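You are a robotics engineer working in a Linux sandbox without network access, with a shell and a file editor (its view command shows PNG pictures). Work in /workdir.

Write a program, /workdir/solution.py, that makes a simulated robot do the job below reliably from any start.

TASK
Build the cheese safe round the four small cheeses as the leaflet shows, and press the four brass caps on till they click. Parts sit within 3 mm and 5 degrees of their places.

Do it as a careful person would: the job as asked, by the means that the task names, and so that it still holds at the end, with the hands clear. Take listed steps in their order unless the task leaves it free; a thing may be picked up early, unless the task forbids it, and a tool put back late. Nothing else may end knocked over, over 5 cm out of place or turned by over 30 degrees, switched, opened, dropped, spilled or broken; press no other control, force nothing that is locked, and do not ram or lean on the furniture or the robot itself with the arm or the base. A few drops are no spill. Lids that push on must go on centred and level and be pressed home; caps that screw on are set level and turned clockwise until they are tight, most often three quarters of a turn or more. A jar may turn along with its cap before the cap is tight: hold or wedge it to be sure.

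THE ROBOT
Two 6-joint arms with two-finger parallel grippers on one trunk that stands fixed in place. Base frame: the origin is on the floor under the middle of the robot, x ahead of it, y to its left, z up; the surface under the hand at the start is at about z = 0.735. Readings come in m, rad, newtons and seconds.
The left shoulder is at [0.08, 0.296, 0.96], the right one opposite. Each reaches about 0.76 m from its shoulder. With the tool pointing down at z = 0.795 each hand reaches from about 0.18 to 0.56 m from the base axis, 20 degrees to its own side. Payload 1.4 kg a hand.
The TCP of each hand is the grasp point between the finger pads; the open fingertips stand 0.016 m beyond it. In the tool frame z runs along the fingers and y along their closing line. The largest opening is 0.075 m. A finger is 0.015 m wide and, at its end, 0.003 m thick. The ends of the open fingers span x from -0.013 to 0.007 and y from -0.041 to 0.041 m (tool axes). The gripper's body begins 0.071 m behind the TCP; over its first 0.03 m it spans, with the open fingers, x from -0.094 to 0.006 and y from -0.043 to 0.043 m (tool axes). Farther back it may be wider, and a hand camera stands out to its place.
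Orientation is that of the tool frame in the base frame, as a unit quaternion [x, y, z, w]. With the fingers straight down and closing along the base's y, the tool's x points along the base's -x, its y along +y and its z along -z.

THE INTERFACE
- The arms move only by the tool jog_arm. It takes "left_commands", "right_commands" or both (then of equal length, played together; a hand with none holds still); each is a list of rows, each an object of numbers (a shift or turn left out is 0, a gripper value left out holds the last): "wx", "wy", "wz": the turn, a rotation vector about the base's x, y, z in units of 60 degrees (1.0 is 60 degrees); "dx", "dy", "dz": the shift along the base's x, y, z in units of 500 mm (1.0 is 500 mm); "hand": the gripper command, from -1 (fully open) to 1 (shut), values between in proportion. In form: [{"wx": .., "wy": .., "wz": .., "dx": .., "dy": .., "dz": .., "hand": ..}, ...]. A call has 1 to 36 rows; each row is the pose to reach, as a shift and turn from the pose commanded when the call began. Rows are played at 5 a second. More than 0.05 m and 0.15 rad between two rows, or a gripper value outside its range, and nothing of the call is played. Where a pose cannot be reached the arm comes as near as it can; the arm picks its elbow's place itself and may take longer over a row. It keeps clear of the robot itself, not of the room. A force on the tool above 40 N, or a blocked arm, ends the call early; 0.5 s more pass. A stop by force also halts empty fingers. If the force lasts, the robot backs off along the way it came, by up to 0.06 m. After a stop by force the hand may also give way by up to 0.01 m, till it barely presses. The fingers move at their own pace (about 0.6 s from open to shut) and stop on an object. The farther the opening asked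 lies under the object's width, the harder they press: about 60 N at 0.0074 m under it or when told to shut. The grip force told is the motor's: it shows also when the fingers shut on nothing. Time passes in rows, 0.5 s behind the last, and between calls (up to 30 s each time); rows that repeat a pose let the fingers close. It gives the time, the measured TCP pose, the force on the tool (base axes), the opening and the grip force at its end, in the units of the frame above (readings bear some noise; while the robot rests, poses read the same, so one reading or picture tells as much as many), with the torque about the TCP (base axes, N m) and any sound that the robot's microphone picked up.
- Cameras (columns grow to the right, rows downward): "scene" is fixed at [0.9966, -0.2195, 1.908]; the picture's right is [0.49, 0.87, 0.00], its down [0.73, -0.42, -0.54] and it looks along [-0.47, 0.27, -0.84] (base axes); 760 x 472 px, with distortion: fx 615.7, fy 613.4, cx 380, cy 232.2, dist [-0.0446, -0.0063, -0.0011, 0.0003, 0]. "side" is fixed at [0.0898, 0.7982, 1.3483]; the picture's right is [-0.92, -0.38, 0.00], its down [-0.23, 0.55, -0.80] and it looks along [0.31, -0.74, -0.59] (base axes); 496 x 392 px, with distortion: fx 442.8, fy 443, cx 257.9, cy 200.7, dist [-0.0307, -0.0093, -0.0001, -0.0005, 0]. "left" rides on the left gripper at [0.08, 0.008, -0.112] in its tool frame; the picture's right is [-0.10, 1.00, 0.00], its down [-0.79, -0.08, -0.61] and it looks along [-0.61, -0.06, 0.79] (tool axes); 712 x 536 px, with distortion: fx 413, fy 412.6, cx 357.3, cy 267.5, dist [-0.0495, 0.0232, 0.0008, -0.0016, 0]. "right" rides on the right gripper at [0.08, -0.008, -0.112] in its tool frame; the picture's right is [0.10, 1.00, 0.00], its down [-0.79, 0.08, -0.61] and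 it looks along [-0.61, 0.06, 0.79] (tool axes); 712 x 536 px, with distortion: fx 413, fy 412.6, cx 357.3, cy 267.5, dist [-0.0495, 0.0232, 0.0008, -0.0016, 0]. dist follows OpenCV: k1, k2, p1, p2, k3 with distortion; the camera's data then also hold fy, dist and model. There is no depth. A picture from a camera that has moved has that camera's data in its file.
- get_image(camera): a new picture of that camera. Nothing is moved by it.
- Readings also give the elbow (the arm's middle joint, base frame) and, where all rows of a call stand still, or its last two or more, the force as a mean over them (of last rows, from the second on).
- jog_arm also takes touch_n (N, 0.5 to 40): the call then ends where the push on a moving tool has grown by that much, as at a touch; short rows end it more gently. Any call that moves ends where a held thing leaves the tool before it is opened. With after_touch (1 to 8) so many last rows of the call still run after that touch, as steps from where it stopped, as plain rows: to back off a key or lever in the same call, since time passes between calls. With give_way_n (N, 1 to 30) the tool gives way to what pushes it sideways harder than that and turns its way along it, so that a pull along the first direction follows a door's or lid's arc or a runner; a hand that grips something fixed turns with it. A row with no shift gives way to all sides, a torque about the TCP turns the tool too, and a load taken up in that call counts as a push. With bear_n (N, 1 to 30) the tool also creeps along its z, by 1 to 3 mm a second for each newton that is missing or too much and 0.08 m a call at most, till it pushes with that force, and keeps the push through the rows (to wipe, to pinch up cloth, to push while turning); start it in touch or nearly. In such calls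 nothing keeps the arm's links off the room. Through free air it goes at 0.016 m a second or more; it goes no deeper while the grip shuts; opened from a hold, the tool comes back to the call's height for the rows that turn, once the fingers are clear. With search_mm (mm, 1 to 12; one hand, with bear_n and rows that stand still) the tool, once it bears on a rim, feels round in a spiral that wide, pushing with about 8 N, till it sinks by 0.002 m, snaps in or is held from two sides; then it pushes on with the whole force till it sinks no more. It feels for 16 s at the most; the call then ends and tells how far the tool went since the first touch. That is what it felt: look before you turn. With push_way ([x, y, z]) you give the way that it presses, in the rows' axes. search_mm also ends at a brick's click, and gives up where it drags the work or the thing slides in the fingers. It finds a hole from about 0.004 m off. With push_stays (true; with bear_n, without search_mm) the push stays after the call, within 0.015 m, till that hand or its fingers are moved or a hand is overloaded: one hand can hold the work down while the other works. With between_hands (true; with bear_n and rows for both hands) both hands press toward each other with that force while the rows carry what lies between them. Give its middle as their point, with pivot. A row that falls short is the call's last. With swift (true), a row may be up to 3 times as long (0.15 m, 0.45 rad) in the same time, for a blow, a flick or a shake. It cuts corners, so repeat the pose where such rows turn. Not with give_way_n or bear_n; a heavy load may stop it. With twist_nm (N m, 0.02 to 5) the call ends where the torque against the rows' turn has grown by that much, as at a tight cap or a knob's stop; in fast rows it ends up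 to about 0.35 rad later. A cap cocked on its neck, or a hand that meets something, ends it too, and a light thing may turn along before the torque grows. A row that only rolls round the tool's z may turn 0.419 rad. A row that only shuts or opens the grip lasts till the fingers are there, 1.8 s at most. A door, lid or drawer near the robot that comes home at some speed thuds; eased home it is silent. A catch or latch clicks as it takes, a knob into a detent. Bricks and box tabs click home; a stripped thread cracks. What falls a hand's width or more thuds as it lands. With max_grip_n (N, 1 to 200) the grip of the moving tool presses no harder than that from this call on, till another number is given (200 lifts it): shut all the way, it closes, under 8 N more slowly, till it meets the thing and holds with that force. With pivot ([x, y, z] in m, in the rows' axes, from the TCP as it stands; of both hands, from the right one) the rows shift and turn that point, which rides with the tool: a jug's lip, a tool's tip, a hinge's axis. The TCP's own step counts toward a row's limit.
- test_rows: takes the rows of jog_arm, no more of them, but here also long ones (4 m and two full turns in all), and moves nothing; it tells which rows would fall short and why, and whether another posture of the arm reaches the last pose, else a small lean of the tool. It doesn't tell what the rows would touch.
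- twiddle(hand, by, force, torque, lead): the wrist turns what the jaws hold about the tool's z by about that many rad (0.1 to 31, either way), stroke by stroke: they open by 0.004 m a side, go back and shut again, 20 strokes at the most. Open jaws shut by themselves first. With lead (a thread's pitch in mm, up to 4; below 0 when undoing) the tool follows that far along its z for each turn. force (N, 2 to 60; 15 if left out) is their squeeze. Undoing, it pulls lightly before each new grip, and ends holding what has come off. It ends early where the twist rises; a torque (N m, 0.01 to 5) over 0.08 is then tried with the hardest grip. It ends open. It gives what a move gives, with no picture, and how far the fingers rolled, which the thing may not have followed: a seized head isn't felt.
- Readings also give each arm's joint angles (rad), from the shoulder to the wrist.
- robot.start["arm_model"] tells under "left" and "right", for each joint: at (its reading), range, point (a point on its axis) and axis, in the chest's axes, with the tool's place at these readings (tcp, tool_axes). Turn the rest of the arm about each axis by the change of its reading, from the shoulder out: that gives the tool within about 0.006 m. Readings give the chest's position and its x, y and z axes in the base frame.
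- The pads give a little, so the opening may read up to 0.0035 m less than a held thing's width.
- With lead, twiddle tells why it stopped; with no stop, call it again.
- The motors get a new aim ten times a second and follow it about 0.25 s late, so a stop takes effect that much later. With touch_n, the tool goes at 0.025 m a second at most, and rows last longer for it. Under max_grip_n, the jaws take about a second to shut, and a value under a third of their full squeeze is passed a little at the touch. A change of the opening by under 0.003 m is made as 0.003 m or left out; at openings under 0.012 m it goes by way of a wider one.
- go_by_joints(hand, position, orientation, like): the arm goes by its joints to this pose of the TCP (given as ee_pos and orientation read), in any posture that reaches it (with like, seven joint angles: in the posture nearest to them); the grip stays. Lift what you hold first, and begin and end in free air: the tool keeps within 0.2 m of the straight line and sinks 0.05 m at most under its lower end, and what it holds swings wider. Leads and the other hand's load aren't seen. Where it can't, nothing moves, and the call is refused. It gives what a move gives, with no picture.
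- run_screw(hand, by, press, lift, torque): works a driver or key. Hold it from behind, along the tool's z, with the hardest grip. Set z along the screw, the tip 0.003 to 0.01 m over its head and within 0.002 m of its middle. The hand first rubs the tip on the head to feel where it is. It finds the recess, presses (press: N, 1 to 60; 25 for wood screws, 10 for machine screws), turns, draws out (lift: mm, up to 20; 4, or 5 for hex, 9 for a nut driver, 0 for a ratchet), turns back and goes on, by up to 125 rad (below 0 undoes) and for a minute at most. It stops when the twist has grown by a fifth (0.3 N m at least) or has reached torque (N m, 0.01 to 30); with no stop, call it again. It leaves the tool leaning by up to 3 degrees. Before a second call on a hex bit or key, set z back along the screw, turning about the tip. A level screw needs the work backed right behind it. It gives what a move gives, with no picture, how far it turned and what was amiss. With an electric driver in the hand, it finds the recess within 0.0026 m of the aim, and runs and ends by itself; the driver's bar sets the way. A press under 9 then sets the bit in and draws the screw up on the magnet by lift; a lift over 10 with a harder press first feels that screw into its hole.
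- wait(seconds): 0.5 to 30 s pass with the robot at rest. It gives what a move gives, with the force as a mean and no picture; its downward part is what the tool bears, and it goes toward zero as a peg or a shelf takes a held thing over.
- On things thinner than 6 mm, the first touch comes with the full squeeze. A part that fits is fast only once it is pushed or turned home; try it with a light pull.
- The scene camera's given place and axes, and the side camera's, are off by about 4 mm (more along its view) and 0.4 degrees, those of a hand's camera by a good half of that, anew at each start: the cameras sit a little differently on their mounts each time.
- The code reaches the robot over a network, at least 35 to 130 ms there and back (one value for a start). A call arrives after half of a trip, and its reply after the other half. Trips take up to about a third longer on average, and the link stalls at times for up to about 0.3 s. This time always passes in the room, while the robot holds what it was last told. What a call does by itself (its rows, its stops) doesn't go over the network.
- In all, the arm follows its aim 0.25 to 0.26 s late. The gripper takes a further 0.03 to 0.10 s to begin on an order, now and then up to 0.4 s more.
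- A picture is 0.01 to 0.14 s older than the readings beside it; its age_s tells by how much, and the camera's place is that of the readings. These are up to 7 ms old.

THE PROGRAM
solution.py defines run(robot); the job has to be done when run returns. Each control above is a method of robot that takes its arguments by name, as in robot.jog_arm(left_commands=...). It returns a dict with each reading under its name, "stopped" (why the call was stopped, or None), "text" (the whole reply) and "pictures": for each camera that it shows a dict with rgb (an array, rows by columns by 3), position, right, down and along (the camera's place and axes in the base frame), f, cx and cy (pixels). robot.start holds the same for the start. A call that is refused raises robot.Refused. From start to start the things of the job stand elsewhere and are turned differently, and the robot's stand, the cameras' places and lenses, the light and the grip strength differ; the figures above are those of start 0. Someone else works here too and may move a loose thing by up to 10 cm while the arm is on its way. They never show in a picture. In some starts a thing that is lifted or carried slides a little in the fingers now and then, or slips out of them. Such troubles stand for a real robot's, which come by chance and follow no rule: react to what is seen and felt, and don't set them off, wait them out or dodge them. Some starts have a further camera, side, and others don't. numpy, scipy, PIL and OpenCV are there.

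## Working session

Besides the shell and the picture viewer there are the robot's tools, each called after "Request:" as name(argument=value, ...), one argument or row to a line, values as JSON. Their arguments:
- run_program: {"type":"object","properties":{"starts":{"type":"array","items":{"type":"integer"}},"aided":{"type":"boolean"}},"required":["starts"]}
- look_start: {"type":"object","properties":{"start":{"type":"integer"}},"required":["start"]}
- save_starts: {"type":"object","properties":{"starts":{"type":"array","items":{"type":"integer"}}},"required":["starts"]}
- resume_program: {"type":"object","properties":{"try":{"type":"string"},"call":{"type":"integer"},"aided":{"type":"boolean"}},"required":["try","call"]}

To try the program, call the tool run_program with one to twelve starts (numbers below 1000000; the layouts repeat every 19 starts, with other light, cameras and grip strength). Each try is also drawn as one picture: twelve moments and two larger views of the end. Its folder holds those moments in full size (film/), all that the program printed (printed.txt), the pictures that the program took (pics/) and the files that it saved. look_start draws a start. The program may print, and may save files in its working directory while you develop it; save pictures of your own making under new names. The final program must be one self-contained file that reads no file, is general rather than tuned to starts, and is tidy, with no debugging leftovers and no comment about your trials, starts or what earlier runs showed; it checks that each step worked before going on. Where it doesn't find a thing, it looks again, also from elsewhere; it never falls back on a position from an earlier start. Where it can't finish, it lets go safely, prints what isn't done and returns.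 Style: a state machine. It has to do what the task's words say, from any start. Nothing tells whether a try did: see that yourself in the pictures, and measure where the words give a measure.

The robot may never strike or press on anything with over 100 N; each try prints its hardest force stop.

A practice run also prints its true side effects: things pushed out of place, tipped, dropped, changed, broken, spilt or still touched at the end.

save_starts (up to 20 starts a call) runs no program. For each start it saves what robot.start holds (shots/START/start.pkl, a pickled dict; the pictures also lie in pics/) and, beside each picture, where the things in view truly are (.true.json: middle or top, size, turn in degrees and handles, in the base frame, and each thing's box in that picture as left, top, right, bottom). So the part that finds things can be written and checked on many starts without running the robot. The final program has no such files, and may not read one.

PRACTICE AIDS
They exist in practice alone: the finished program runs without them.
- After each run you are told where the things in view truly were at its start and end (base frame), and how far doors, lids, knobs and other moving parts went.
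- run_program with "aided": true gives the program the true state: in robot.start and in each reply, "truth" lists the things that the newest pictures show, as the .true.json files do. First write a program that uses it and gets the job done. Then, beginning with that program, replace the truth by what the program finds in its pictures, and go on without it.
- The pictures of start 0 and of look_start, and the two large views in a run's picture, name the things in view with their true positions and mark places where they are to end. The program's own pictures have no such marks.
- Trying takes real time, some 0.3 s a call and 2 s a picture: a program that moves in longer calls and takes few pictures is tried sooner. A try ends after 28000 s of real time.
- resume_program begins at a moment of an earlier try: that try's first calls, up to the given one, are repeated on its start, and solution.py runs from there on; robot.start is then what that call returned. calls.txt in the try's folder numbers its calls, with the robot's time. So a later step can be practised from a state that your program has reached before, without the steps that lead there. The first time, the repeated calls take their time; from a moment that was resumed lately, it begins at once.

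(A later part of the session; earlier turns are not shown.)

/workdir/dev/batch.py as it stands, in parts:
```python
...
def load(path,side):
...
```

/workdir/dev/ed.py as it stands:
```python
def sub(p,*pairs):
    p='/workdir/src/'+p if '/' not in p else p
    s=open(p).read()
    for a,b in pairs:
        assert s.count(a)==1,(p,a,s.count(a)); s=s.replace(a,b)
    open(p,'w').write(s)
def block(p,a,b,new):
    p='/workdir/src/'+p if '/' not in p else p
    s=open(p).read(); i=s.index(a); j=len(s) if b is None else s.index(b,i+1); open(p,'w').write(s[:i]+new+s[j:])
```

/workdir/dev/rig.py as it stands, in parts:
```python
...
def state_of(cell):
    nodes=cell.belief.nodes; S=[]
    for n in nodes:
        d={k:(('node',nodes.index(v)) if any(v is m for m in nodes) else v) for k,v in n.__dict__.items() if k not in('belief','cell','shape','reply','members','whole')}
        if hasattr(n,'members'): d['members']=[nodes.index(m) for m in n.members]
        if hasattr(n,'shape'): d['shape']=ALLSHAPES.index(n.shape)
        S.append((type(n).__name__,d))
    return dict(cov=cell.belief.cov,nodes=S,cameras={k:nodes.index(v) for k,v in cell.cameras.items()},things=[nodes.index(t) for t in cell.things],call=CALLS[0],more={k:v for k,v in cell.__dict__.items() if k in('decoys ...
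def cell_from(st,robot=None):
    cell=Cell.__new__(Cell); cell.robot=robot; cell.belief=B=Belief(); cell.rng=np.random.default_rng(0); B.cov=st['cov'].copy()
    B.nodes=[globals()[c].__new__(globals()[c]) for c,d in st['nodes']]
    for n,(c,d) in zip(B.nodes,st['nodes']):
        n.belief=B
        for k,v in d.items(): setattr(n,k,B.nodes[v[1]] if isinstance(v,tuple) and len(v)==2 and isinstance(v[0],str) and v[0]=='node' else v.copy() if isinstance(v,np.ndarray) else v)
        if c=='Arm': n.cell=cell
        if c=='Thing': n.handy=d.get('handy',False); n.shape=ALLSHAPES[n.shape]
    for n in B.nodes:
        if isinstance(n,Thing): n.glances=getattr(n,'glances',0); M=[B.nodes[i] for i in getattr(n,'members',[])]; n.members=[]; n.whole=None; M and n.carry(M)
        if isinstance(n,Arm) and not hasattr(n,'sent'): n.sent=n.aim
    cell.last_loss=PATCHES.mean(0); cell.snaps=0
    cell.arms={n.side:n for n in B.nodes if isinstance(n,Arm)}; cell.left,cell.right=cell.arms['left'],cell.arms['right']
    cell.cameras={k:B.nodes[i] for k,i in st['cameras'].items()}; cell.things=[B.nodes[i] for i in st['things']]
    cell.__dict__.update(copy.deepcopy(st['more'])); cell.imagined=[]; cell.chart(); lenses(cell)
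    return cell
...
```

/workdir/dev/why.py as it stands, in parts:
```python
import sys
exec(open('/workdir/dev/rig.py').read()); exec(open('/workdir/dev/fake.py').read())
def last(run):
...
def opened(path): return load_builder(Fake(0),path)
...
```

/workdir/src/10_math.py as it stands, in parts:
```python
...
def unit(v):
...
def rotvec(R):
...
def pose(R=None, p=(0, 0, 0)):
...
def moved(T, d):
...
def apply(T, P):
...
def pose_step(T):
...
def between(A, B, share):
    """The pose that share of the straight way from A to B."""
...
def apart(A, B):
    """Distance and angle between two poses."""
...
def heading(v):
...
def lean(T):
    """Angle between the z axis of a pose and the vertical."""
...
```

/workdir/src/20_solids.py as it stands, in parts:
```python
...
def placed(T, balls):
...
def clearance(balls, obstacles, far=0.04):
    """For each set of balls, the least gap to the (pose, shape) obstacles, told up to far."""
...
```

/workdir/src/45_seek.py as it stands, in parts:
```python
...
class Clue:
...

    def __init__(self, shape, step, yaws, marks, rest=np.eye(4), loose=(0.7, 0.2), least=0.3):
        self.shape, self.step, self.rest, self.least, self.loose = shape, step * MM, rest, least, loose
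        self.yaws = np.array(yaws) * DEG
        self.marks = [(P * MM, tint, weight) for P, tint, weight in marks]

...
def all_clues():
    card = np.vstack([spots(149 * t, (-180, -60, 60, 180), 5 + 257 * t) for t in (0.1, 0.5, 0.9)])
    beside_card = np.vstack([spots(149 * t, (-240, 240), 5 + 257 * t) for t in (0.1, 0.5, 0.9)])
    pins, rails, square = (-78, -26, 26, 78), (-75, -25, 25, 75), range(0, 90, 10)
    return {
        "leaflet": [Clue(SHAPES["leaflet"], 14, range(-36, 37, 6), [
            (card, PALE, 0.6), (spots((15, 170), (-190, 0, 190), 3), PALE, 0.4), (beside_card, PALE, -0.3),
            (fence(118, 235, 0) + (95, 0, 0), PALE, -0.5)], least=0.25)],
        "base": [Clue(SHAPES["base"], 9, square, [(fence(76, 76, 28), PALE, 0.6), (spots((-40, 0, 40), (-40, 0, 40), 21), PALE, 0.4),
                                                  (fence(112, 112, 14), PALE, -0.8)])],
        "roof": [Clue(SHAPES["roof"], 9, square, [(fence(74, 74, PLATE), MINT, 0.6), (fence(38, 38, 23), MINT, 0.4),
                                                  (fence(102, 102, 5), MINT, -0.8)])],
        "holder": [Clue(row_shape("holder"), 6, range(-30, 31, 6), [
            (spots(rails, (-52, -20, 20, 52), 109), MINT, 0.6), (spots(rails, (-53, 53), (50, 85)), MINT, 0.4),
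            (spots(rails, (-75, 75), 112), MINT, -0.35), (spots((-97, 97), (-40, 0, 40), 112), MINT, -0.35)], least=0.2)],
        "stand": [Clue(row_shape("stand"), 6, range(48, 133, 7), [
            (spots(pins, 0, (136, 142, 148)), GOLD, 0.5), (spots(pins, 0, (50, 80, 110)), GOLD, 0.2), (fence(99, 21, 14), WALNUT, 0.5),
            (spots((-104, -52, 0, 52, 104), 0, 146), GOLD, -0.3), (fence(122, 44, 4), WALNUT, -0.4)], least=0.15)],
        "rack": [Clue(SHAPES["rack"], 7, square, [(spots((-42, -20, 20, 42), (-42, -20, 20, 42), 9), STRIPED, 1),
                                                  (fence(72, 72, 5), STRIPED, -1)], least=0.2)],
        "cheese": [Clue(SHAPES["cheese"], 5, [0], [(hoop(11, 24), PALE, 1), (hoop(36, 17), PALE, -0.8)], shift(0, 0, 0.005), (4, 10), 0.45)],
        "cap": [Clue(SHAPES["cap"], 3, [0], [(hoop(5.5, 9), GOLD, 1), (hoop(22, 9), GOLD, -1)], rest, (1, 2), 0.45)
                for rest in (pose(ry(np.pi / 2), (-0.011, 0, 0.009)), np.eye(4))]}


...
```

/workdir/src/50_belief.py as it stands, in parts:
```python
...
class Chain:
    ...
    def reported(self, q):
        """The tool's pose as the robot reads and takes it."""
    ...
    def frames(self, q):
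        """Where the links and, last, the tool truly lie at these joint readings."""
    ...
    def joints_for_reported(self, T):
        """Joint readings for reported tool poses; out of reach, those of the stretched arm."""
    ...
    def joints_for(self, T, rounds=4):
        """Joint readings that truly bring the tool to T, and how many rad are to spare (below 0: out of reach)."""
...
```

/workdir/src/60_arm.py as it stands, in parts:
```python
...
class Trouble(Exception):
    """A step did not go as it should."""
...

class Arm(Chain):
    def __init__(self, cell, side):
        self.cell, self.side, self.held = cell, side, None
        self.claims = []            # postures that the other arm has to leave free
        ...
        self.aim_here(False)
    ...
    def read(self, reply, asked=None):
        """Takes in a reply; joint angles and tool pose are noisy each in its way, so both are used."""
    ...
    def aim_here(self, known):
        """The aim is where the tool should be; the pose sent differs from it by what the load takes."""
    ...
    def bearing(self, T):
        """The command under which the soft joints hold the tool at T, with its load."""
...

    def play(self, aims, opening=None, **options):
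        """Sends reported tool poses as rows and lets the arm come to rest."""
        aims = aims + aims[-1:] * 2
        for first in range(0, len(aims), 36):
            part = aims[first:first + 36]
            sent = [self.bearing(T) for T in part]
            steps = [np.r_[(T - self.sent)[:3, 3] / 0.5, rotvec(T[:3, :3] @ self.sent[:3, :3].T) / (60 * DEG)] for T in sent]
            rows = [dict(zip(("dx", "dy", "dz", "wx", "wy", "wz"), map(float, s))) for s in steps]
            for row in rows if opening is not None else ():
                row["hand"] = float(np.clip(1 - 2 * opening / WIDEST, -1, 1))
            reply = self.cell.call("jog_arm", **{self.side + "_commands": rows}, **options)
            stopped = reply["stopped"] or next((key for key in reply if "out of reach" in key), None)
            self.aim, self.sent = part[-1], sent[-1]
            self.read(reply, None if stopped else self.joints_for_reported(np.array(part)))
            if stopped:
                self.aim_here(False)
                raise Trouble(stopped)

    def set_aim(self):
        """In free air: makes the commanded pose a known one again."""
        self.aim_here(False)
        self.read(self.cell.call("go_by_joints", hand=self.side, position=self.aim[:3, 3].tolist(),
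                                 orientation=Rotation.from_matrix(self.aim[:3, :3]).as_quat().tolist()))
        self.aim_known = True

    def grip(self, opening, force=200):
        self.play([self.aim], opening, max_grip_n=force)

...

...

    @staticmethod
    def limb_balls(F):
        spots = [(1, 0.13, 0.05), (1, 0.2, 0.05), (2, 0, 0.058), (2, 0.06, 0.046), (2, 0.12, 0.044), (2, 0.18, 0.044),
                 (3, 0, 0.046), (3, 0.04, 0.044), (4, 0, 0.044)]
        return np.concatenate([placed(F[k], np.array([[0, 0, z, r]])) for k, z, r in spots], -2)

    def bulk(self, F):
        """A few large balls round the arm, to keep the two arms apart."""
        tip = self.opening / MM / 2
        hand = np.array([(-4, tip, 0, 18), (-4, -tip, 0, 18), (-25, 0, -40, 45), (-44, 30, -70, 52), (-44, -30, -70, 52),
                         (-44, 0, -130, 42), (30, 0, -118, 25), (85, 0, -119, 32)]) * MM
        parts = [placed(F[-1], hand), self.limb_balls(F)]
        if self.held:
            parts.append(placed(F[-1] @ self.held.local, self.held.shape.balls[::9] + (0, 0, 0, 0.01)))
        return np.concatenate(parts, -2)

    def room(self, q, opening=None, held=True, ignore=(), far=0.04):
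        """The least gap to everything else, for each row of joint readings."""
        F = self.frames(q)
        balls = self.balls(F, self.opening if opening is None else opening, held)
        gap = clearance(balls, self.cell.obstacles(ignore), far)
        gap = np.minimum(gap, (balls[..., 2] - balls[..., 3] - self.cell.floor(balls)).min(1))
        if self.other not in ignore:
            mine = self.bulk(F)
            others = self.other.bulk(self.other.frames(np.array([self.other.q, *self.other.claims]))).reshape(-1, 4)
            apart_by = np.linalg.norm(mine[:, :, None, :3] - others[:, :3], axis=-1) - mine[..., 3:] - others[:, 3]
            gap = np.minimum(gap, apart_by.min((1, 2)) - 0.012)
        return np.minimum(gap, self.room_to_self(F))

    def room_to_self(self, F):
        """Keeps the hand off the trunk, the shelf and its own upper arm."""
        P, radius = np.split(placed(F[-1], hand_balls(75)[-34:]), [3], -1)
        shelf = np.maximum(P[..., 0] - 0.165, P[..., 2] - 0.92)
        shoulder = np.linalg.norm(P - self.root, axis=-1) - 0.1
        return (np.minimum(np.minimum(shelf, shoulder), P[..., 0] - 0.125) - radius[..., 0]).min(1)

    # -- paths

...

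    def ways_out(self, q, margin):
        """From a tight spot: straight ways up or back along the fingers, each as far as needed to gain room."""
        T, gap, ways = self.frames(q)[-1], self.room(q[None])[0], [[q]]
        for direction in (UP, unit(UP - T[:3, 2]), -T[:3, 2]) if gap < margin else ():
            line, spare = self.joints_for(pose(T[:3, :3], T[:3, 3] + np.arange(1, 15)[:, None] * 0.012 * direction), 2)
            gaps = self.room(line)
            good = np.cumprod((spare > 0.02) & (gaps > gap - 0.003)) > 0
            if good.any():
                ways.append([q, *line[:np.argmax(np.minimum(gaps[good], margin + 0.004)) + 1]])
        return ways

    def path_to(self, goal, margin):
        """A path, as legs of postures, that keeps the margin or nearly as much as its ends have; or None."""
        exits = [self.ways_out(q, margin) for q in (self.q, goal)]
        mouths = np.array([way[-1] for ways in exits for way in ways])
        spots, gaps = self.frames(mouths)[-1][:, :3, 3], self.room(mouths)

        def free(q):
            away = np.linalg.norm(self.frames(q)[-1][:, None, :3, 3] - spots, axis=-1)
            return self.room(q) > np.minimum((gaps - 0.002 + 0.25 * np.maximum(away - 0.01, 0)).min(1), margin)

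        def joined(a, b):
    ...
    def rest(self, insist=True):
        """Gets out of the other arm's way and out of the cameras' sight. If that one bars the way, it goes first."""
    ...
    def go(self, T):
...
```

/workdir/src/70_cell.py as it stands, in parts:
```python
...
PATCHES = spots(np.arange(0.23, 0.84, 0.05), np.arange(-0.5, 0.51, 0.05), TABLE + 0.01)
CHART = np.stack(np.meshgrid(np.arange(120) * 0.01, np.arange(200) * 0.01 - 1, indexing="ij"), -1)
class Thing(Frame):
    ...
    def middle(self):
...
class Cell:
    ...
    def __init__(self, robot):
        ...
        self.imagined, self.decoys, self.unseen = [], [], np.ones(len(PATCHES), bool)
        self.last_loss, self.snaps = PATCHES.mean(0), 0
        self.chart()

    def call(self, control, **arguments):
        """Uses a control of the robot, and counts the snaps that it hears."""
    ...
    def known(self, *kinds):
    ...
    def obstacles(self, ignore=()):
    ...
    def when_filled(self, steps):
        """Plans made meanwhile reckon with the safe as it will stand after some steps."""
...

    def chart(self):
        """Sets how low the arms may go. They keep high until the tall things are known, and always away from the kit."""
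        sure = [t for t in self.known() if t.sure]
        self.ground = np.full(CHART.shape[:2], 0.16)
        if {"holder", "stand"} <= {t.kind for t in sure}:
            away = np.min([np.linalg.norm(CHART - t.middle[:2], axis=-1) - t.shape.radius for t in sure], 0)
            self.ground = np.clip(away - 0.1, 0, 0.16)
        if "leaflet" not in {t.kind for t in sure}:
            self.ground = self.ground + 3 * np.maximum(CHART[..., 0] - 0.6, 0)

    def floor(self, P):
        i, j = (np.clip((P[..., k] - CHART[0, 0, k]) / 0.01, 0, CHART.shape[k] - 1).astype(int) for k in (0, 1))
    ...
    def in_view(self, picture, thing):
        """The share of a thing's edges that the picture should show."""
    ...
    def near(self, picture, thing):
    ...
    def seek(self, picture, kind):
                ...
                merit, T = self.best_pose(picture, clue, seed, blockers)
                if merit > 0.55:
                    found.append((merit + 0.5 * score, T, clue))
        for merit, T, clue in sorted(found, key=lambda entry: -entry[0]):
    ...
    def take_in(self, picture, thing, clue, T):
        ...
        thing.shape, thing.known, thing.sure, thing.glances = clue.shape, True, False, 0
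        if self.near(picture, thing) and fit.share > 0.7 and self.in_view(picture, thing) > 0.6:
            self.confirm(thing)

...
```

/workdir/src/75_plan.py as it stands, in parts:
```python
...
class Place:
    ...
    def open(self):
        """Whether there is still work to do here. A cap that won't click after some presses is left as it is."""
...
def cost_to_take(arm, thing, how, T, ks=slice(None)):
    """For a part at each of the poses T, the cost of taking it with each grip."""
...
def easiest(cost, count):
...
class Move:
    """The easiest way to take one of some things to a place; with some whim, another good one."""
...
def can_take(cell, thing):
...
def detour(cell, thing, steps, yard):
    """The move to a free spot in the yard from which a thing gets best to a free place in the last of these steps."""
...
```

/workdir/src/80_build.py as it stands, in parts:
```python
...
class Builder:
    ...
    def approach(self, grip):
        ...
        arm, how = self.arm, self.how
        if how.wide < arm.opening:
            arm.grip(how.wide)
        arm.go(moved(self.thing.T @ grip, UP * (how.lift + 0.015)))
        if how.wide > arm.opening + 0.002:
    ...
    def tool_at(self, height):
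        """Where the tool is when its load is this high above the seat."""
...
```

```bash
cd /workdir; python3 - <<'E'
exec(open('/workdir/dev/ed.py').read())
sub('60_arm.py',
('''        aims = aims + aims[-1:] * 2
        for first''','''        aims = [between(A, B, share) for A, B in zip([self.aim] + aims, aims + aims[-1:] * 2) for share in shares(A, B, 0.046, 0.14)]
        aims += aims[-1:]
        for first'''),
('''class Arm(Chain):''','''def shares(A, B, way, turn):
    """Equal steps from one pose to another, none longer than a way and a turn."""
    count = int(max(np.array(apart(A, B)) / (way, turn))) + 1
    return np.arange(1, count + 1) / count


class Arm(Chain):'''),
)
E
sed -n 1,99p src/10_math.py; cat > /tmp/a.py <<'E'
__name__='x'
exec(open('/workdir/dev/why.py').read())
import resource
b,st=opened('026_start28/b0043.pkl'); t0=time.time(); st(); print(time.time()-t0,resource.getrusage(0).ru_maxrss/1e3)
E
OMP_NUM_THREADS=1 timeout 500 python3 /tmp/a.py
```

```text
# ---------------------------------------------------------------- rigid motions
# A pose is a 4 x 4 matrix. A small change of one is six numbers: a shift, then a turn.

def unit(v):
    v = np.asarray(v, float)
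    return v / (np.linalg.norm(v, axis=-1, keepdims=True) + 1e-12)


def rot(v):
    return cv2.Rodrigues(np.asarray(v, float))[0]


def rotvec(R):
    return Rotation.from_matrix(R).as_rotvec()


def turn_about(axis, angle):
    """The turn about the x, y or z axis; for many angles, many turns."""
    i, j = (axis + 1) % 3, (axis + 2) % 3
    R = np.zeros(np.shape(angle) + (3, 3))
    R[..., axis, axis], R[..., i, i], R[..., j, j] = 1, np.cos(angle), np.cos(angle)
    R[..., j, i], R[..., i, j] = np.sin(angle), -np.sin(angle)
    return R


rx, ry, rz = (functools.partial(turn_about, axis) for axis in range(3))


def pose(R=None, p=(0, 0, 0)):
    R, p = np.eye(3) if R is None else R, np.asarray(p, float)
    T = np.zeros(np.broadcast_shapes(R.shape[:-2], p.shape[:-1]) + (4, 4))
    T[..., :3, :3], T[..., :3, 3], T[..., 3, 3] = R, p, 1
    return T


def shift(x, y, z):
    return pose(None, (x, y, z))


def moved(T, d):
    return pose(T[..., :3, :3], T[..., :3, 3] + d)


def inv(T):
    R = np.swapaxes(T[..., :3, :3], -1, -2)
    return pose(R, -(R @ T[..., :3, 3:])[..., 0])


def apply(T, P):
    return np.asarray(P) @ np.swapaxes(T[..., :3, :3], -1, -2) + (T[:3, 3] if T.ndim == 2 else T[..., None, :3, 3])


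def step_pose(d):
    return pose(rot(d[3:]), d[:3])


def pose_step(T):
    return np.r_[T[:3, 3], rotvec(T[:3, :3])]


def between(A, B, share):
    """The pose that share of the straight way from A to B."""
    turn = rot(rotvec(B[:3, :3] @ A[:3, :3].T) * share)
    return pose(turn @ A[:3, :3], A[:3, 3] + (B[:3, 3] - A[:3, 3]) * share)


def apart(A, B):
    """Distance and angle between two poses."""
    d = pose_step(inv(A) @ B)
    return np.linalg.norm(d[:3]), np.linalg.norm(d[3:])


def adjoint(T):
    """Carries a small change from the axes of T into the axes that T is given in."""
    R, (x, y, z) = T[:3, :3], T[:3, 3]
    A = np.zeros((6, 6))
    A[:3, :3] = A[3:, 3:] = R
    A[:3, 3:] = np.array([[0, -z, y], [z, 0, -x], [-y, x, 0]]) @ R
    return A


def spread(shifts, turns):
    """Covariance of a pose from its standard deviations in mm and degrees."""
    return np.diag(np.r_[np.ones(3) * shifts * MM, np.ones(3) * turns * DEG] ** 2)


def heading(v):
    return np.arctan2(v[..., 1], v[..., 0])


def wrap(a, period=2 * np.pi):
    return (a + period / 2) % period - period / 2


def lean(T):
    """Angle between the z axis of a pose and the vertical."""
    return np.arccos(np.clip(T[..., 2, 2], -1, 1))

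[43] move cheese left 0.5 [ 0.31 -0.02  0.75] [0.51 0.1  0.77] Place tilt 2 5 [ 0.  0. 24.] 0.0
20.34930181503296 263.004
```

```bash
cd /workdir; sed -n 281,312p runs/026_start27/log.txt | grep -v look | cut -c1-170; cat > /tmp/a.py <<'E'
__name__='x'
exec(open('/workdir/dev/why.py').read())
for p in ('b0238','b0243'):
    b,st=opened(f'026_start27/{p}.pkl'); a=b.arm
    print(a.q/DEG,a.joints_for_reported(a.aim)/DEG,apart(a.aim,a.reported(a.joints_for_reported(a.aim))),apart(a.aim,a.sent),apart(a.bearing(a.aim),a.sent),a.joints_for(b.tool_at(0))[0]/DEG, pose_step(b.thing.local@b.move.hold)*U)
E
OMP_NUM_THREADS=1 timeout 500 python3 /tmp/a.py
```

```text
[222] move cheese left 0.7 [0.34 0.16 0.74] [0.52 0.09 0.77] Place tilt 11 12 [ 0.  0. 24.] 0.0
[222] == reach
[226] reach True True 1.5 2.1
[226] == grasp
[230] grasp miss [ 0.65  0.82 -0.32] opening 38.9 3.2
[232] in hand [-0.48 -0.2   0.16 -0.2   0.38  0.84]
[232] == carry
[234]    offset [-2.24 -0.76 35.55 -0.28  0.25 -0.61] ERR 0.1 -0.5 -1.8 yaw 0.0 tilt 0.4/4.0
[237]    offset [-2.77  0.25 22.7   2.7   4.91 -0.2 ] ERR 0.5 -0.2 -0.8 yaw 0.0 tilt 5.6/4.0
[238]    offset [-2.98  0.38 22.69  2.56  5.04 -0.81] ERR 0.3 -0.1 -0.8 yaw 0.0 tilt 5.7/4.0
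[238] == lower
[242]    offset [ 2.72 -3.64  9.63 -8.08 -7.13  0.34] ERR -0.8 -0.3 -0.0 yaw 0.0 tilt 10.8/8.0
[243]    offset [ 3.38 -3.62  8.55 -7.82 -6.29  0.69] ERR 0.1 -0.3 -1.1 yaw 0.0 tilt 10.0/8.0
[243] miss [ 3.4  -1.55  0.01] 5.6
[243] TROUBLE row 1 steps farther than a row can; nothing moved
[243] == recover
[244] == carry
[246]    offset [-0.91 -0.85 34.09 -0.09  0.51 -0.13] ERR 0.0 -0.2 -1.4 yaw 0.0 tilt 0.5/2.0
[249]    offset [-0.27  4.71 11.61  0.56  0.02 -0.45] ERR -0.4 0.3 -0.8 yaw 0.0 tilt 0.6/2.0
[250]    offset [-0.53  4.77 11.48  0.66  0.07 -0.51] ERR -0.7 0.4 -0.9 yaw 0.0 tilt 0.7/2.0
[250] == lower
[-25.2   59.38  52.28  56.88 -10.35 -40.2 ] [-25.1   59.96  52.27  56.75 -10.68 -40.52] (np.float64(2.237726045655905e-16), np.float64(1.933713540667779e-16)) (np.float64(0.002384279866924433), np.float64(0.00553831130572877)) (np.float64(8.421175521272072e-06), np.float64(3.488247421147112e-05)) [-26.81  57.3   61.68  47.18 -15.76 -41.68] [-1.34 -0.11 -0.05  1.23  5.83  1.23]
[-26.83  56.43  61.34  47.73 -15.8  -41.74] [-26.86  56.49  61.3   47.73 -15.78 -41.7 ] (np.float64(1.3092278833360675e-16), np.float64(2.801423292268824e-16)) (np.float64(0.002615711555344766), np.float64(0.00649828388656603)) (np.float64(7.720563355443426e-06), np.float64(3.191683458222615e-05)) [-24.88  68.81  39.    65.41  -9.28 -40.  ] [ 0.59  0.47  0.13  1.84 -3.68  0.54]
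```

```bash
cd /workdir; python3 - <<'E'
exec(open('/workdir/dev/ed.py').read())
block('60_arm.py','    def play(self','    def grip(self','''    def play(self, aims, opening=None, **options):
        """Sends reported tool poses as rows and lets the arm come to rest."""
        poses = [self.bearing(T) for T in aims]
        poses = [between(A, B, share) for A, B in zip([self.sent] + poses, poses) for share in shares(A, B, 0.049, 0.148)] + poses[-1:] * 2
        for first in range(0, len(poses), 36):
            part = poses[first:first + 36]
            steps = [np.r_[(T - self.sent)[:3, 3] / 0.5, rotvec(T[:3, :3] @ self.sent[:3, :3].T) / (60 * DEG)] for T in part]
            rows = [dict(zip(("dx", "dy", "dz", "wx", "wy", "wz"), map(float, s))) for s in steps]
            for row in rows if opening is not None else ():
                row["hand"] = float(np.clip(1 - 2 * opening / WIDEST, -1, 1))
            reply = self.cell.call("jog_arm", **{self.side + "_commands": rows}, **options)
            stopped = reply["stopped"] or next((f"{key}: {reply[key]}" for key in reply if "out of reach" in key), None)
            self.aim, self.sent = aims[-1], part[-1]
            self.read(reply, None if stopped else self.joints_for_reported(np.array(part)))
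            if stopped:
                self.aim_here(False)
                raise Trouble(stopped)

    def set_aim(self):
        """In free air: makes the commanded pose a known one again, if the robot lets it."""
        T = self.reported(self.q)
        with contextlib.suppress(Trouble):
            self.read(self.cell.call("go_by_joints", hand=self.side, position=T[:3, 3].tolist(),
                                     orientation=Rotation.from_matrix(T[:3, :3]).as_quat().tolist()))
            self.aim, self.sent, self.aim_known = T, T, True

''')
block('60_arm.py','    def bulk(self','    # -- paths','''    @staticmethod
    def fist(F, opening):
        """A few large balls round the hand and its camera."""
        tip = opening / MM / 2
        return placed(F[-1], np.array([(-4, tip, 0, 18), (-4, -tip, 0, 18), (-25, 0, -40, 45), (-44, 30, -70, 52), (-44, -30, -70, 52),
                                       (-44, 0, -130, 42), (30, 0, -118, 25), (85, 0, -119, 32)]) * MM)

    def bulk(self, F, opening):
        """A few large balls round the arm, to keep the two arms apart."""
        parts = [self.fist(F, opening), self.limb_balls(F)]
        if self.held:
            parts.append(placed(F[-1] @ self.held.local, self.held.shape.balls[::9] + (0, 0, 0, 0.01)))
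        return np.concatenate(parts, -2)

    def room(self, q, opening=None, held=True, ignore=(), far=0.04):
        """The least gap to everything else, for each row of joint readings."""
        F, opening, other = self.frames(q), self.opening if opening is None else opening, self.other
        balls = self.balls(F, opening, held)
        gap = clearance(balls, self.cell.obstacles(ignore), far)
        gap = np.minimum(gap, (balls[..., 2] - balls[..., 3] - self.cell.floor(balls)).min(1))
        if other not in ignore:
            mine, others = self.bulk(F, opening), other.bulk(other.frames(np.array([other.q, *other.claims])), other.opening).reshape(-1, 4)
            apart_by = np.linalg.norm(mine[:, :, None, :3] - others[:, :3], axis=-1) - mine[..., 3:] - others[:, 3]
            gap = np.minimum(gap, apart_by.min((1, 2)) - 0.008)
        return np.minimum(gap, self.room_to_self(self.fist(F, opening)))

    def room_to_self(self, balls):
        """Keeps the hand off the trunk, the shelf that the arms stand on, and its own shoulder."""
        P = balls[..., :3]
        shelf = np.linalg.norm(np.maximum(P[..., ::2] - (0.163, 0.86), 0), axis=-1)
        shoulder = np.linalg.norm(P - self.root, axis=-1) - 0.09
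        return (np.minimum(np.minimum(shelf, shoulder), P[..., 0] - 0.115) - balls[..., 3]).min(1)

''')
block('60_arm.py','    def ways_out(self','        mouths = ','''    def ways_out(self, q, margin):
        """From a tight spot: straight ways up or back along the fingers, each as far as needed to gain room."""
        T, gap = self.frames(q)[-1], self.room(q[None])[0]
        ways = [(gap, [q])]
        for direction in (UP, unit(UP - T[:3, 2]), -T[:3, 2]) if gap < margin else ():
            line, spare = self.joints_for(pose(T[:3, :3], T[:3, 3] + np.arange(1, 15)[:, None] * 0.012 * direction), 2)
            gaps = self.room(line)
            good = np.cumprod((spare > 0.02) & (gaps > gap - 0.003)) > 0
            if good.any():
                last = np.argmax(np.minimum(gaps[good], margin + 0.004))
                ways.append((gaps[last], [q, *line[:last + 1]]))
        enough = min(max(gap for gap, _ in ways) - 0.004, 0.01)
        return [way for gap, way in ways if gap > enough]

    def path_to(self, goal, margin):
        """A path, as legs of postures, that keeps the margin or nearly as much as its ends have; or None."""
        if self.room(goal[None])[0] < -0.003:
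            return None
        exits = [self.ways_out(q, margin) for q in (self.q, goal)]
''')
sub('60_arm.py',('''            return self.room(q) > np.minimum((gaps - 0.002 + 0.25 * np.maximum(away - 0.01, 0)).min(1), margin)
''','''            need = gaps - 0.002 + 0.25 * np.maximum(away - 0.01, 0) + np.clip(0.5 * (away - 0.02), 0, np.maximum(-gaps, 0))
            return self.room(q) > np.minimum(need.min(1), margin)
'''))
block('70_cell.py','    def chart(self','    def floor(','''    def chart(self):
        """Sets how low the arms may go. They keep high until the tall things are known, and always away from the kit."""
        sure = [t for t in self.known() if t.sure]
        kinds = {t.kind for t in sure}
        if {"holder", "stand"} <= kinds:
            away = np.min([np.linalg.norm(CHART - t.middle[:2], axis=-1) - t.shape.radius for t in sure], 0)
            ground = np.maximum(away - 0.1, -0.004) + 3 * np.maximum(CHART[..., 0] - 0.6, 0) * ("leaflet" not in kinds)
            self.ground = np.minimum(self.ground, ground)

''')
sub('70_cell.py',('''        self.last_loss, self.snaps = PATCHES.mean(0), 0
        self.chart()
''','''        self.last_loss, self.snaps = PATCHES.mean(0), 0
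        self.ground = 0.16 + 3 * np.maximum(CHART[..., 0] - 0.6, 0)
'''),
('''            self.ground = np.minimum(self.ground, ground)
''','''            self.ground = np.minimum(self.ground, ground)
        if "leaflet" in kinds:
            self.ground = np.minimum(self.ground, 0.16)
'''),
('''                if merit > 0.55:
''','''                if merit > 0.55 and merit + 0.5 * score > clue.worth:
'''),
('''        if self.near(picture, thing) and fit.share > 0.7 and self.in_view(picture, thing) > 0.6:
''','''        if thing.kind == "leaflet" or self.near(picture, thing) and fit.share > 0.7 and self.in_view(picture, thing) > 0.6:
'''))
sub('45_seek.py',('loose=(0.7, 0.2), least=0.3):','loose=(0.7, 0.2), least=0.3, worth=0.0):'),
('''        self.shape, self.step, self.rest, self.least, self.loose = shape, step * MM, rest, least, loose
''','''        self.shape, self.step, self.rest, self.loose = shape, step * MM, rest, loose
        self.least, self.worth = least, worth       # the score that a seed needs, and the merit that a find needs
'''),('PALE, -0.5)], least=0.25)','PALE, -0.5)], least=0.25, worth=1.0)'))
sub('80_build.py',('''        if how.wide < arm.opening:
            arm.grip(how.wide)
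''','''        if how.wide < arm.opening or arm.room(arm.q[None], how.wide)[0] > 0.005:
            arm.grip(how.wide)
'''))
sub('/workdir/dev/rig.py',("if k in('decoys','unseen','last_loss','snaps')","if k in('decoys','unseen','last_loss','snaps','ground')"),("cell.last_loss=PATCHES.mean(0); cell.snaps=0","cell.last_loss=PATCHES.mean(0); cell.snaps=0; cell.ground=0.16+3*np.maximum(CHART[...,0]-.6,0)"))
E
grep -n "aim_here\|aim_known" src/*.py; OMP_NUM_THREADS=1 python3 dev/why.py 026_start34 026_start36 026_start22 026_start23 026_start24 026_start25 026_start30 026_start32 | sed 's/np.float64//g' | grep -v "^place\|^home"
```

```text
src/60_arm.py:37:        self.aim_here(False)
src/60_arm.py:54:    def aim_here(self, known):
src/60_arm.py:57:        self.aim_known = known
src/60_arm.py:82:                self.aim_here(False)
src/60_arm.py:91:            self.aim, self.sent, self.aim_known = T, T, True
src/60_arm.py:218:        if not self.aim_known and self.room(self.q[None])[0] > 0.012:
src/80_build.py:393:            if not each.aim_known:
== 026_start34 base [0.52 0.07 0.73] 0
cap [ 0.53 -0.14  0.74] axis [-0.97 -0.23  0.01] sure True handy False [[(2.1), (0.5)], [(2.2), (0.5)]]
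cap [ 0.62 -0.31  0.74] axis [ 0.99  0.16 -0.02] sure True handy False [[(inf), (0.7)], [(inf), (0.7)]]
cap [ 0.56 -0.19  0.74] axis [ 0.99 -0.11 -0.03] sure True handy False [[(inf), (0.5)], [(2.7), (0.5)]]
cap [ 0.55 -0.27  0.74] axis [ 0.96  0.27 -0.03] sure True handy False [[(inf), (0.5)], [(inf), (0.5)]]
== 026_start36 base [0.44 0.07 0.74] -1
cap [ 0.6  -0.11  0.74] axis [-0.92  0.4   0.03] sure True handy False [[(inf), (0.8)], [(2.8), (0.8)]]
cap [ 0.6  -0.04  0.74] axis [-0.99 -0.11  0.02] sure True handy False [[(inf), (0.9)], [(3.8), (0.9)]]
cap [ 0.62 -0.26  0.74] axis [-0.68 -0.73 -0.01] sure True handy False [[(inf), (0.7)], [(inf), (0.7)]]
cap [ 0.5  -0.24  0.74] axis [ 0.44 -0.9  -0.02] sure True handy False [[(1.7), (0.4)], [(1.7), (0.4)]]
== 026_start22 base [0.48 0.05 0.73] 0
cap [0.63 0.05 0.74] axis [-0.16  0.99  0.  ] sure True handy False [[(inf), (inf)], [(inf), (inf)]]
== 026_start23 base [0.46 0.13 0.73] -5
cap [ 0.65 -0.22  0.74] axis [-0.76 -0.65  0.  ] sure True handy False [[(inf), (0.6)], [(inf), (0.6)]]
== 026_start24 base [0.5  0.05 0.73] 69
cap [ 0.73 -0.19  0.74] axis [-0.96 -0.28  0.01] sure True handy False [[(inf), (1.3)], [(inf), (1.4)]]
cap [ 0.63 -0.23  0.74] axis [ 0.74  0.67 -0.  ] sure True handy False [[(inf), (0.6)], [(inf), (0.6)]]
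== 026_start25 base [0.49 0.07 0.74] 0
cap [ 0.63 -0.29  0.74] axis [-0.67 -0.74 -0.  ] sure True handy False [[(inf), (0.8)], [(inf), (0.8)]]
cap [ 0.7  -0.24  0.74] axis [ 0.58 -0.82  0.01] sure True handy False [[(inf), (3.1)], [(inf), (2.2)]]
== 026_start30 base [0.49 0.09 0.74] 0
cap [0.65 0.02 0.74] axis [-0.1   0.99 -0.03] sure True handy False [[(inf), (inf)], [(inf), (inf)]]
== 026_start32 base [0.55 0.06 0.73] 74
cap [ 0.65 -0.27  0.74] axis [ 0.21  0.98 -0.01] sure True handy False [[(inf), (1.0)], [(inf), (1.1)]]
cap [ 0.73 -0.32  0.74] axis [0.06 1.   0.01] sure True handy False [[(inf), (inf)], [(inf), (2.0)]]
```

```bash
cd /workdir; cat > dev/caps.py <<'E'
import sys
__name__='x'
exec(open('/workdir/dev/why.py').read())
def first_choose(run):
    for f in sorted(glob.glob(f'/workdir/runs/{run}/b*.pkl')):
        ex=pickle.load(open(f,'rb'))['extra']
        if ex['state']=='reach' or ex['state']=='choose': return run+'/'+os.path.basename(f)
for run in sys.argv[1:]:
    b,st=opened(first_choose(run)); cell=b.cell; print('==',run,cell.known('base')[0].T[:2,3],flush=True)
    for t in cell.known('cap'):
        t0=time.time()
        with cell.when_filled(b.steps):
            handy=can_take(cell,t); direct=[Move(cell,[t],p).cost for p in b.steps[-1]] if 0 else None
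        with cell.when_filled(b.steps[:-1]): direct=np.array([Move(cell,[t],p).cost for p in b.steps[-1]])
        line='  cap %s axis %.0f handy %d direct %s'%(t.middle[:2],heading(t.T[:3,2])/DEG,handy,direct.round(1))
        if not handy:
            m=detour(cell,t,b.steps,b.yard); line+=' early %.1f take %s'%(m.cost,[round(float(cost_to_take(a,t,HANDLING['far cap'],t.T).min()),1) for a in cell.arms.values()])
        elif not np.isfinite(direct).all():
            with cell.when_filled(b.steps[:-1]): line+=' take %s'%[round(float(cost_to_take(a,t,HANDLING['far cap'],t.T).min()),1) for a in cell.arms.values()]
        print(line,'%.0fs'%(time.time()-t0),flush=True)
E
export OMP_NUM_THREADS=1; (python3 dev/caps.py 026_start22 026_start23 026_start24 026_start25 026_start26 026_start27 > /tmp/o1 2>&1 &  python3 dev/caps.py 026_start28 026_start30 026_start32 026_start34 026_start35 026_start36 >/tmp/o2 2>&1; wait); cat /tmp/o1 /tmp/o2
```

```text
== 026_start22 [0.48 0.05]
  cap [ 0.46 -0.17] axis -179 handy 1 direct [2.3 2.2 2.1 3.4] 0s
  cap [0.63 0.05] axis 99 handy 0 direct [inf inf inf inf] early 4.6 take [1.9, 3.0] 5s
  cap [ 0.58 -0.25] axis 10 handy 1 direct [inf inf inf inf] take [inf, 0.3] 0s
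  cap [ 0.36 -0.13] axis 21 handy 1 direct [4.6 2.2 2.2 2.2] 1s
== 026_start23 [0.46 0.13]
  cap [ 0.47 -0.16] axis 117 handy 1 direct [2.1 1.7 1.7 1.7] 1s
  cap [0.59 0.11] axis -7 handy 0 direct [inf inf inf inf] early 3.2 take [0.5, 2.2] 4s
  cap [ 0.65 -0.22] axis -140 handy 1 direct [inf 5.3 2.4 3.5] take [inf, 0.6] 0s
  cap [ 0.45 -0.21] axis 52 handy 1 direct [5.4 1.7 1.7 1.7] 1s
== 026_start24 [0.49 0.05]
  cap [ 0.73 -0.19] axis -164 handy 1 direct [5.8 2.3 3.  inf] take [inf, 1.3] 0s
  cap [ 0.63 -0.23] axis 42 handy 1 direct [inf inf inf inf] take [inf, 0.6] 0s
  cap [ 0.55 -0.28] axis -52 handy 1 direct [2.  2.2 2.1 5.8] 0s
  cap [ 0.48 -0.1 ] axis -64 handy 1 direct [1.8 1.8 1.8 2.5] 1s
== 026_start25 [0.49 0.07]
  cap [ 0.52 -0.28] axis 96 handy 1 direct [3.8 1.7 1.7 1.7] 1s
  cap [ 0.57 -0.29] axis 28 handy 1 direct [inf 3.8 inf 3.3] take [inf, 0.3] 0s
  cap [ 0.63 -0.29] axis -120 handy 1 direct [5.  2.9 2.1 2.9] 0s
  cap [ 0.7  -0.24] axis -58 handy 1 direct [inf inf inf inf] take [inf, 1.8] 0s
== 026_start26 [0.48 0.11]
  cap [0.64 0.02] axis 55 handy 1 direct [inf inf inf inf] take [inf, 1.1] 0s
  cap [ 0.75 -0.22] axis -1 handy 1 direct [inf inf inf inf] take [inf, 0.9] 0s
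  cap [ 0.49 -0.06] axis 158 handy 1 direct [3.6 2.1 2.1 3.8] 0s
  cap [ 0.56 -0.23] axis 41 handy 1 direct [inf 2.4 3.4 2.5] take [inf, 0.3] 0s
== 026_start27 [0.49 0.05]
  cap [ 0.66 -0.02] axis 45 handy 1 direct [inf inf inf inf] take [inf, 2.1] 0s
  cap [0.63 0.08] axis 147 handy 1 direct [inf inf inf inf] take [4.8, inf] 0s
  cap [ 0.44 -0.07] axis -101 handy 1 direct [inf 2.6 2.2 6.5] take [3.2, 1.1] 1s
  cap [ 0.76 -0.18] axis -168 handy 1 direct [inf inf inf inf] take [inf, 5.1] 0s
== 026_start28 [0.48 0.12]
  cap [ 0.64 -0.21] axis -129 handy 1 direct [inf 6.2 2.4 inf] take [inf, 0.9] 0s
  cap [ 0.48 -0.02] axis 10 handy 1 direct [inf 2.8 inf 2.9] take [0.7, 0.7] 1s
  cap [ 0.75 -0.13] axis 140 handy 1 direct [inf inf inf inf] take [inf, 4.5] 0s
  cap [ 0.55 -0.25] axis -94 handy 1 direct [inf 1.7 1.7 1.7] take [inf, 0.2] 1s
== 026_start30 [0.48 0.09]
  cap [ 0.61 -0.21] axis 14 handy 1 direct [inf inf inf inf] take [inf, 0.5] 0s
  cap [0.64 0.15] axis 113 handy 1 direct [3.  2.7 2.6 7.8] 0s
  cap [ 0.54 -0.22] axis 96 handy 1 direct [inf 1.7 1.7 1.7] take [2.9, 0.3] 1s
  cap [0.64 0.02] axis 95 handy 0 direct [inf inf inf inf] early 4.7 take [1.7, 2.7] 4s
== 026_start32 [0.55 0.06]
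  cap [ 0.65 -0.28] axis 78 handy 1 direct [inf inf inf inf] take [inf, 1.0] 0s
  cap [ 0.47 -0.09] axis 111 handy 1 direct [3.3 3.  6.4 inf] take [1.0, 0.4] 1s
  cap [ 0.73 -0.33] axis 86 handy 1 direct [inf inf inf inf] take [inf, 2.0] 0s
  cap [0.57 0.46] axis -135 handy 1 direct [2.2 2.1 inf 5.3] take [0.4, inf] 0s
== 026_start34 [0.52 0.07]
  cap [ 0.54 -0.14] axis -167 handy 1 direct [3.5 2.7 2.2 inf] take [1.7, 0.5] 0s
  cap [ 0.62 -0.31] axis 10 handy 1 direct [inf inf inf inf] take [inf, 0.8] 0s
  cap [ 0.56 -0.19] axis -6 handy 1 direct [inf 6.8 inf 5.9] take [2.8, 0.5] 0s
  cap [ 0.55 -0.27] axis 16 handy 1 direct [inf 3.  inf 2.6] take [inf, 0.5] 0s
== 026_start35 [ 0.52 -0.07]
  cap [ 0.59 -0.25] axis -173 handy 1 direct [2.3 2.  2.1 inf] take [inf, 0.4] 0s
  cap [ 0.67 -0.34] axis -176 handy 1 direct [1.3 1.3 1.3 1.7] 0s
  cap [ 0.5  -0.33] axis 170 handy 1 direct [2.3 2.1 2.1 inf] take [inf, 0.3] 0s
  cap [ 0.51 -0.25] axis -56 handy 1 direct [1.7 1.8 1.7 6. ] 1s
== 026_start36 [0.43 0.07]
  cap [ 0.6  -0.11] axis 156 handy 1 direct [inf 2.5 2.3 2.3] take [2.6, 0.8] 0s
  cap [ 0.6  -0.04] axis -174 handy 1 direct [5.1 2.6 2.6 3. ] 0s
  cap [ 0.62 -0.26] axis -133 handy 1 direct [inf 2.4 2.2 2.2] take [inf, 0.7] 0s
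  cap [ 0.5  -0.24] axis -64 handy 1 direct [inf 1.8 1.9 1.8] take [1.7, 0.4] 1s
```

```bash
cd /workdir; cat > /tmp/a.py <<'E'
import sys; sys.argv=sys.argv[:1]
exec(open('/workdir/dev/caps.py').read())
for run,k in (('026_start27',3),('026_start28',2),('026_start27',1),('026_start32',2)):
    b,st=opened(first_choose(run)); cell=b.cell; t=cell.known('cap')[k]; how=HANDLING['far cap']
    L=cell.known('leaflet')[0]; print(run,t.middle,'leaflet corners',apply(L.T,[(0,.21,0),(0,-.21,0)])[:,:2].ravel())
    for a in cell.arms.values():
      with cell.when_filled(b.steps):
        c=cost_to_take(a,t,how,t.T); ks=easiest(c,5); print(a.side,np.isfinite(c).sum())
        for k in ks:
            T=t.T@how.grips[k]; q,sp=a.joints_for(T); q2,sp2=a.joints_for(moved(T,UP*.05))
            print('   c %.1f own %.1f tilt %.0f'%(c[k],how.costs[k],lean(T@pose(DOWN))/DEG),'spare %.2f %.2f'%(sp,sp2),'room %.1f %.1f'%tuple(a.room(np.array([q,q2]),how.wide,False,[t,a.other])*1000),(q/DEG).round())
E
OMP_NUM_THREADS=1 python3 /tmp/a.py
```

```text
026_start27 [ 0.76 -0.18  0.74] leaflet corners [ 0.7   0.28  0.7  -0.14]
left 0
right 2
   c 5.1 own 3.6 tilt 59 spare 0.16 0.20 room 3.7 9.1 [ 8. 86. 31.  4. -1. 34.]
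   c 6.5 own 5.8 tilt 63 spare 0.30 0.36 room 4.2 15.0 [ 6. 84. 39. -6. -9. 43.]
026_start28 [ 0.75 -0.13  0.74] leaflet corners [ 0.67  0.34  0.67 -0.08]
left 0
right 7
   c 4.5 own 3.6 tilt 58 spare 0.27 0.30 room 2.4 20.0 [15. 83. 38.  2. 17. 42.]
   c 5.3 own 4.7 tilt 59 spare 0.28 0.31 room 4.4 19.5 [16. 83. 38.  4. 26. 64.]
   c 5.6 own 4.8 tilt 62 spare 0.32 0.37 room 3.2 15.3 [18. 83. 41. -1. 32. 63.]
   c 5.6 own 4.6 tilt 55 spare 0.19 0.21 room 4.4 23.8 [15. 84. 33. 10. 21. 64.]
   c 6.2 own 5.7 tilt 59 spare 0.38 0.42 room 4.4 33.4 [12. 81. 44. -4.  5. 50.]
026_start27 [0.63 0.08 0.74] leaflet corners [ 0.7   0.28  0.7  -0.14]
left 2
   c 4.8 own 2.1 tilt 42 spare 0.17 0.07 room 3.9 2.5 [-14.  80.  32.  35.  28.   6.]
   c 5.2 own 4.4 tilt 52 spare 0.34 0.32 room 5.2 6.1 [-11.  77.  42.  23.  39.  -2.]
right 0
026_start32 [ 0.73 -0.33  0.74] leaflet corners [ 0.7   0.14  0.74 -0.28]
left 0
right 57
   c 2.0 own 1.6 tilt 45 spare 0.37 0.34 room 5.1 26.1 [-2. 76. 44. 13.  0. -0.]
   c 2.1 own 1.7 tilt 50 spare 0.59 0.58 room 5.1 26.3 [-2. 71. 56. -0.  0. -0.]
   c 3.1 own 2.7 tilt 50 spare 0.49 0.48 room 5.1 32.1 [ -6.  74.  51.   5. -18. -16.]
   c 3.1 own 2.7 tilt 50 spare 0.46 0.44 room 5.1 24.8 [ 1. 75. 48.  7. 18. 15.]
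   c 3.4 own 2.6 tilt 45 spare 0.24 0.20 room 5.1 31.9 [ -6.  79.  36.  19. -16. -17.]
```

```bash
cd /workdir; cat dev/show.py; python3 dev/show.py 026_start27 717 719 726
```

```text
import sys,glob,cv2,numpy as np
# show.py RUN n n n ... : sheet of look overlays
d=sorted(glob.glob('/workdir/runs/%s*'%sys.argv[1]),key=lambda s:(s.endswith(sys.argv[1]),s))[-1]; ims=[]
for n in sys.argv[2:]:
    im=cv2.imread('%s/l%04d.jpg'%(d,int(n))); im=cv2.resize(im,(800,602),interpolation=cv2.INTER_AREA); cv2.putText(im,n,(5,20),0,.7,(0,255,255),2); ims.append(im)
c=1 if len(ims)==1 else 2 if len(ims)<5 else 3
while len(ims)%c: ims.append(ims[0]*0)
S=np.vstack([np.hstack(ims[i:i+c]) for i in range(0,len(ims),c)]); s=min(1,1500/S.shape[1])
cv2.imwrite('/workdir/v/a.png',cv2.resize(S,None,fx=s,fy=s,interpolation=cv2.INTER_AREA))
```

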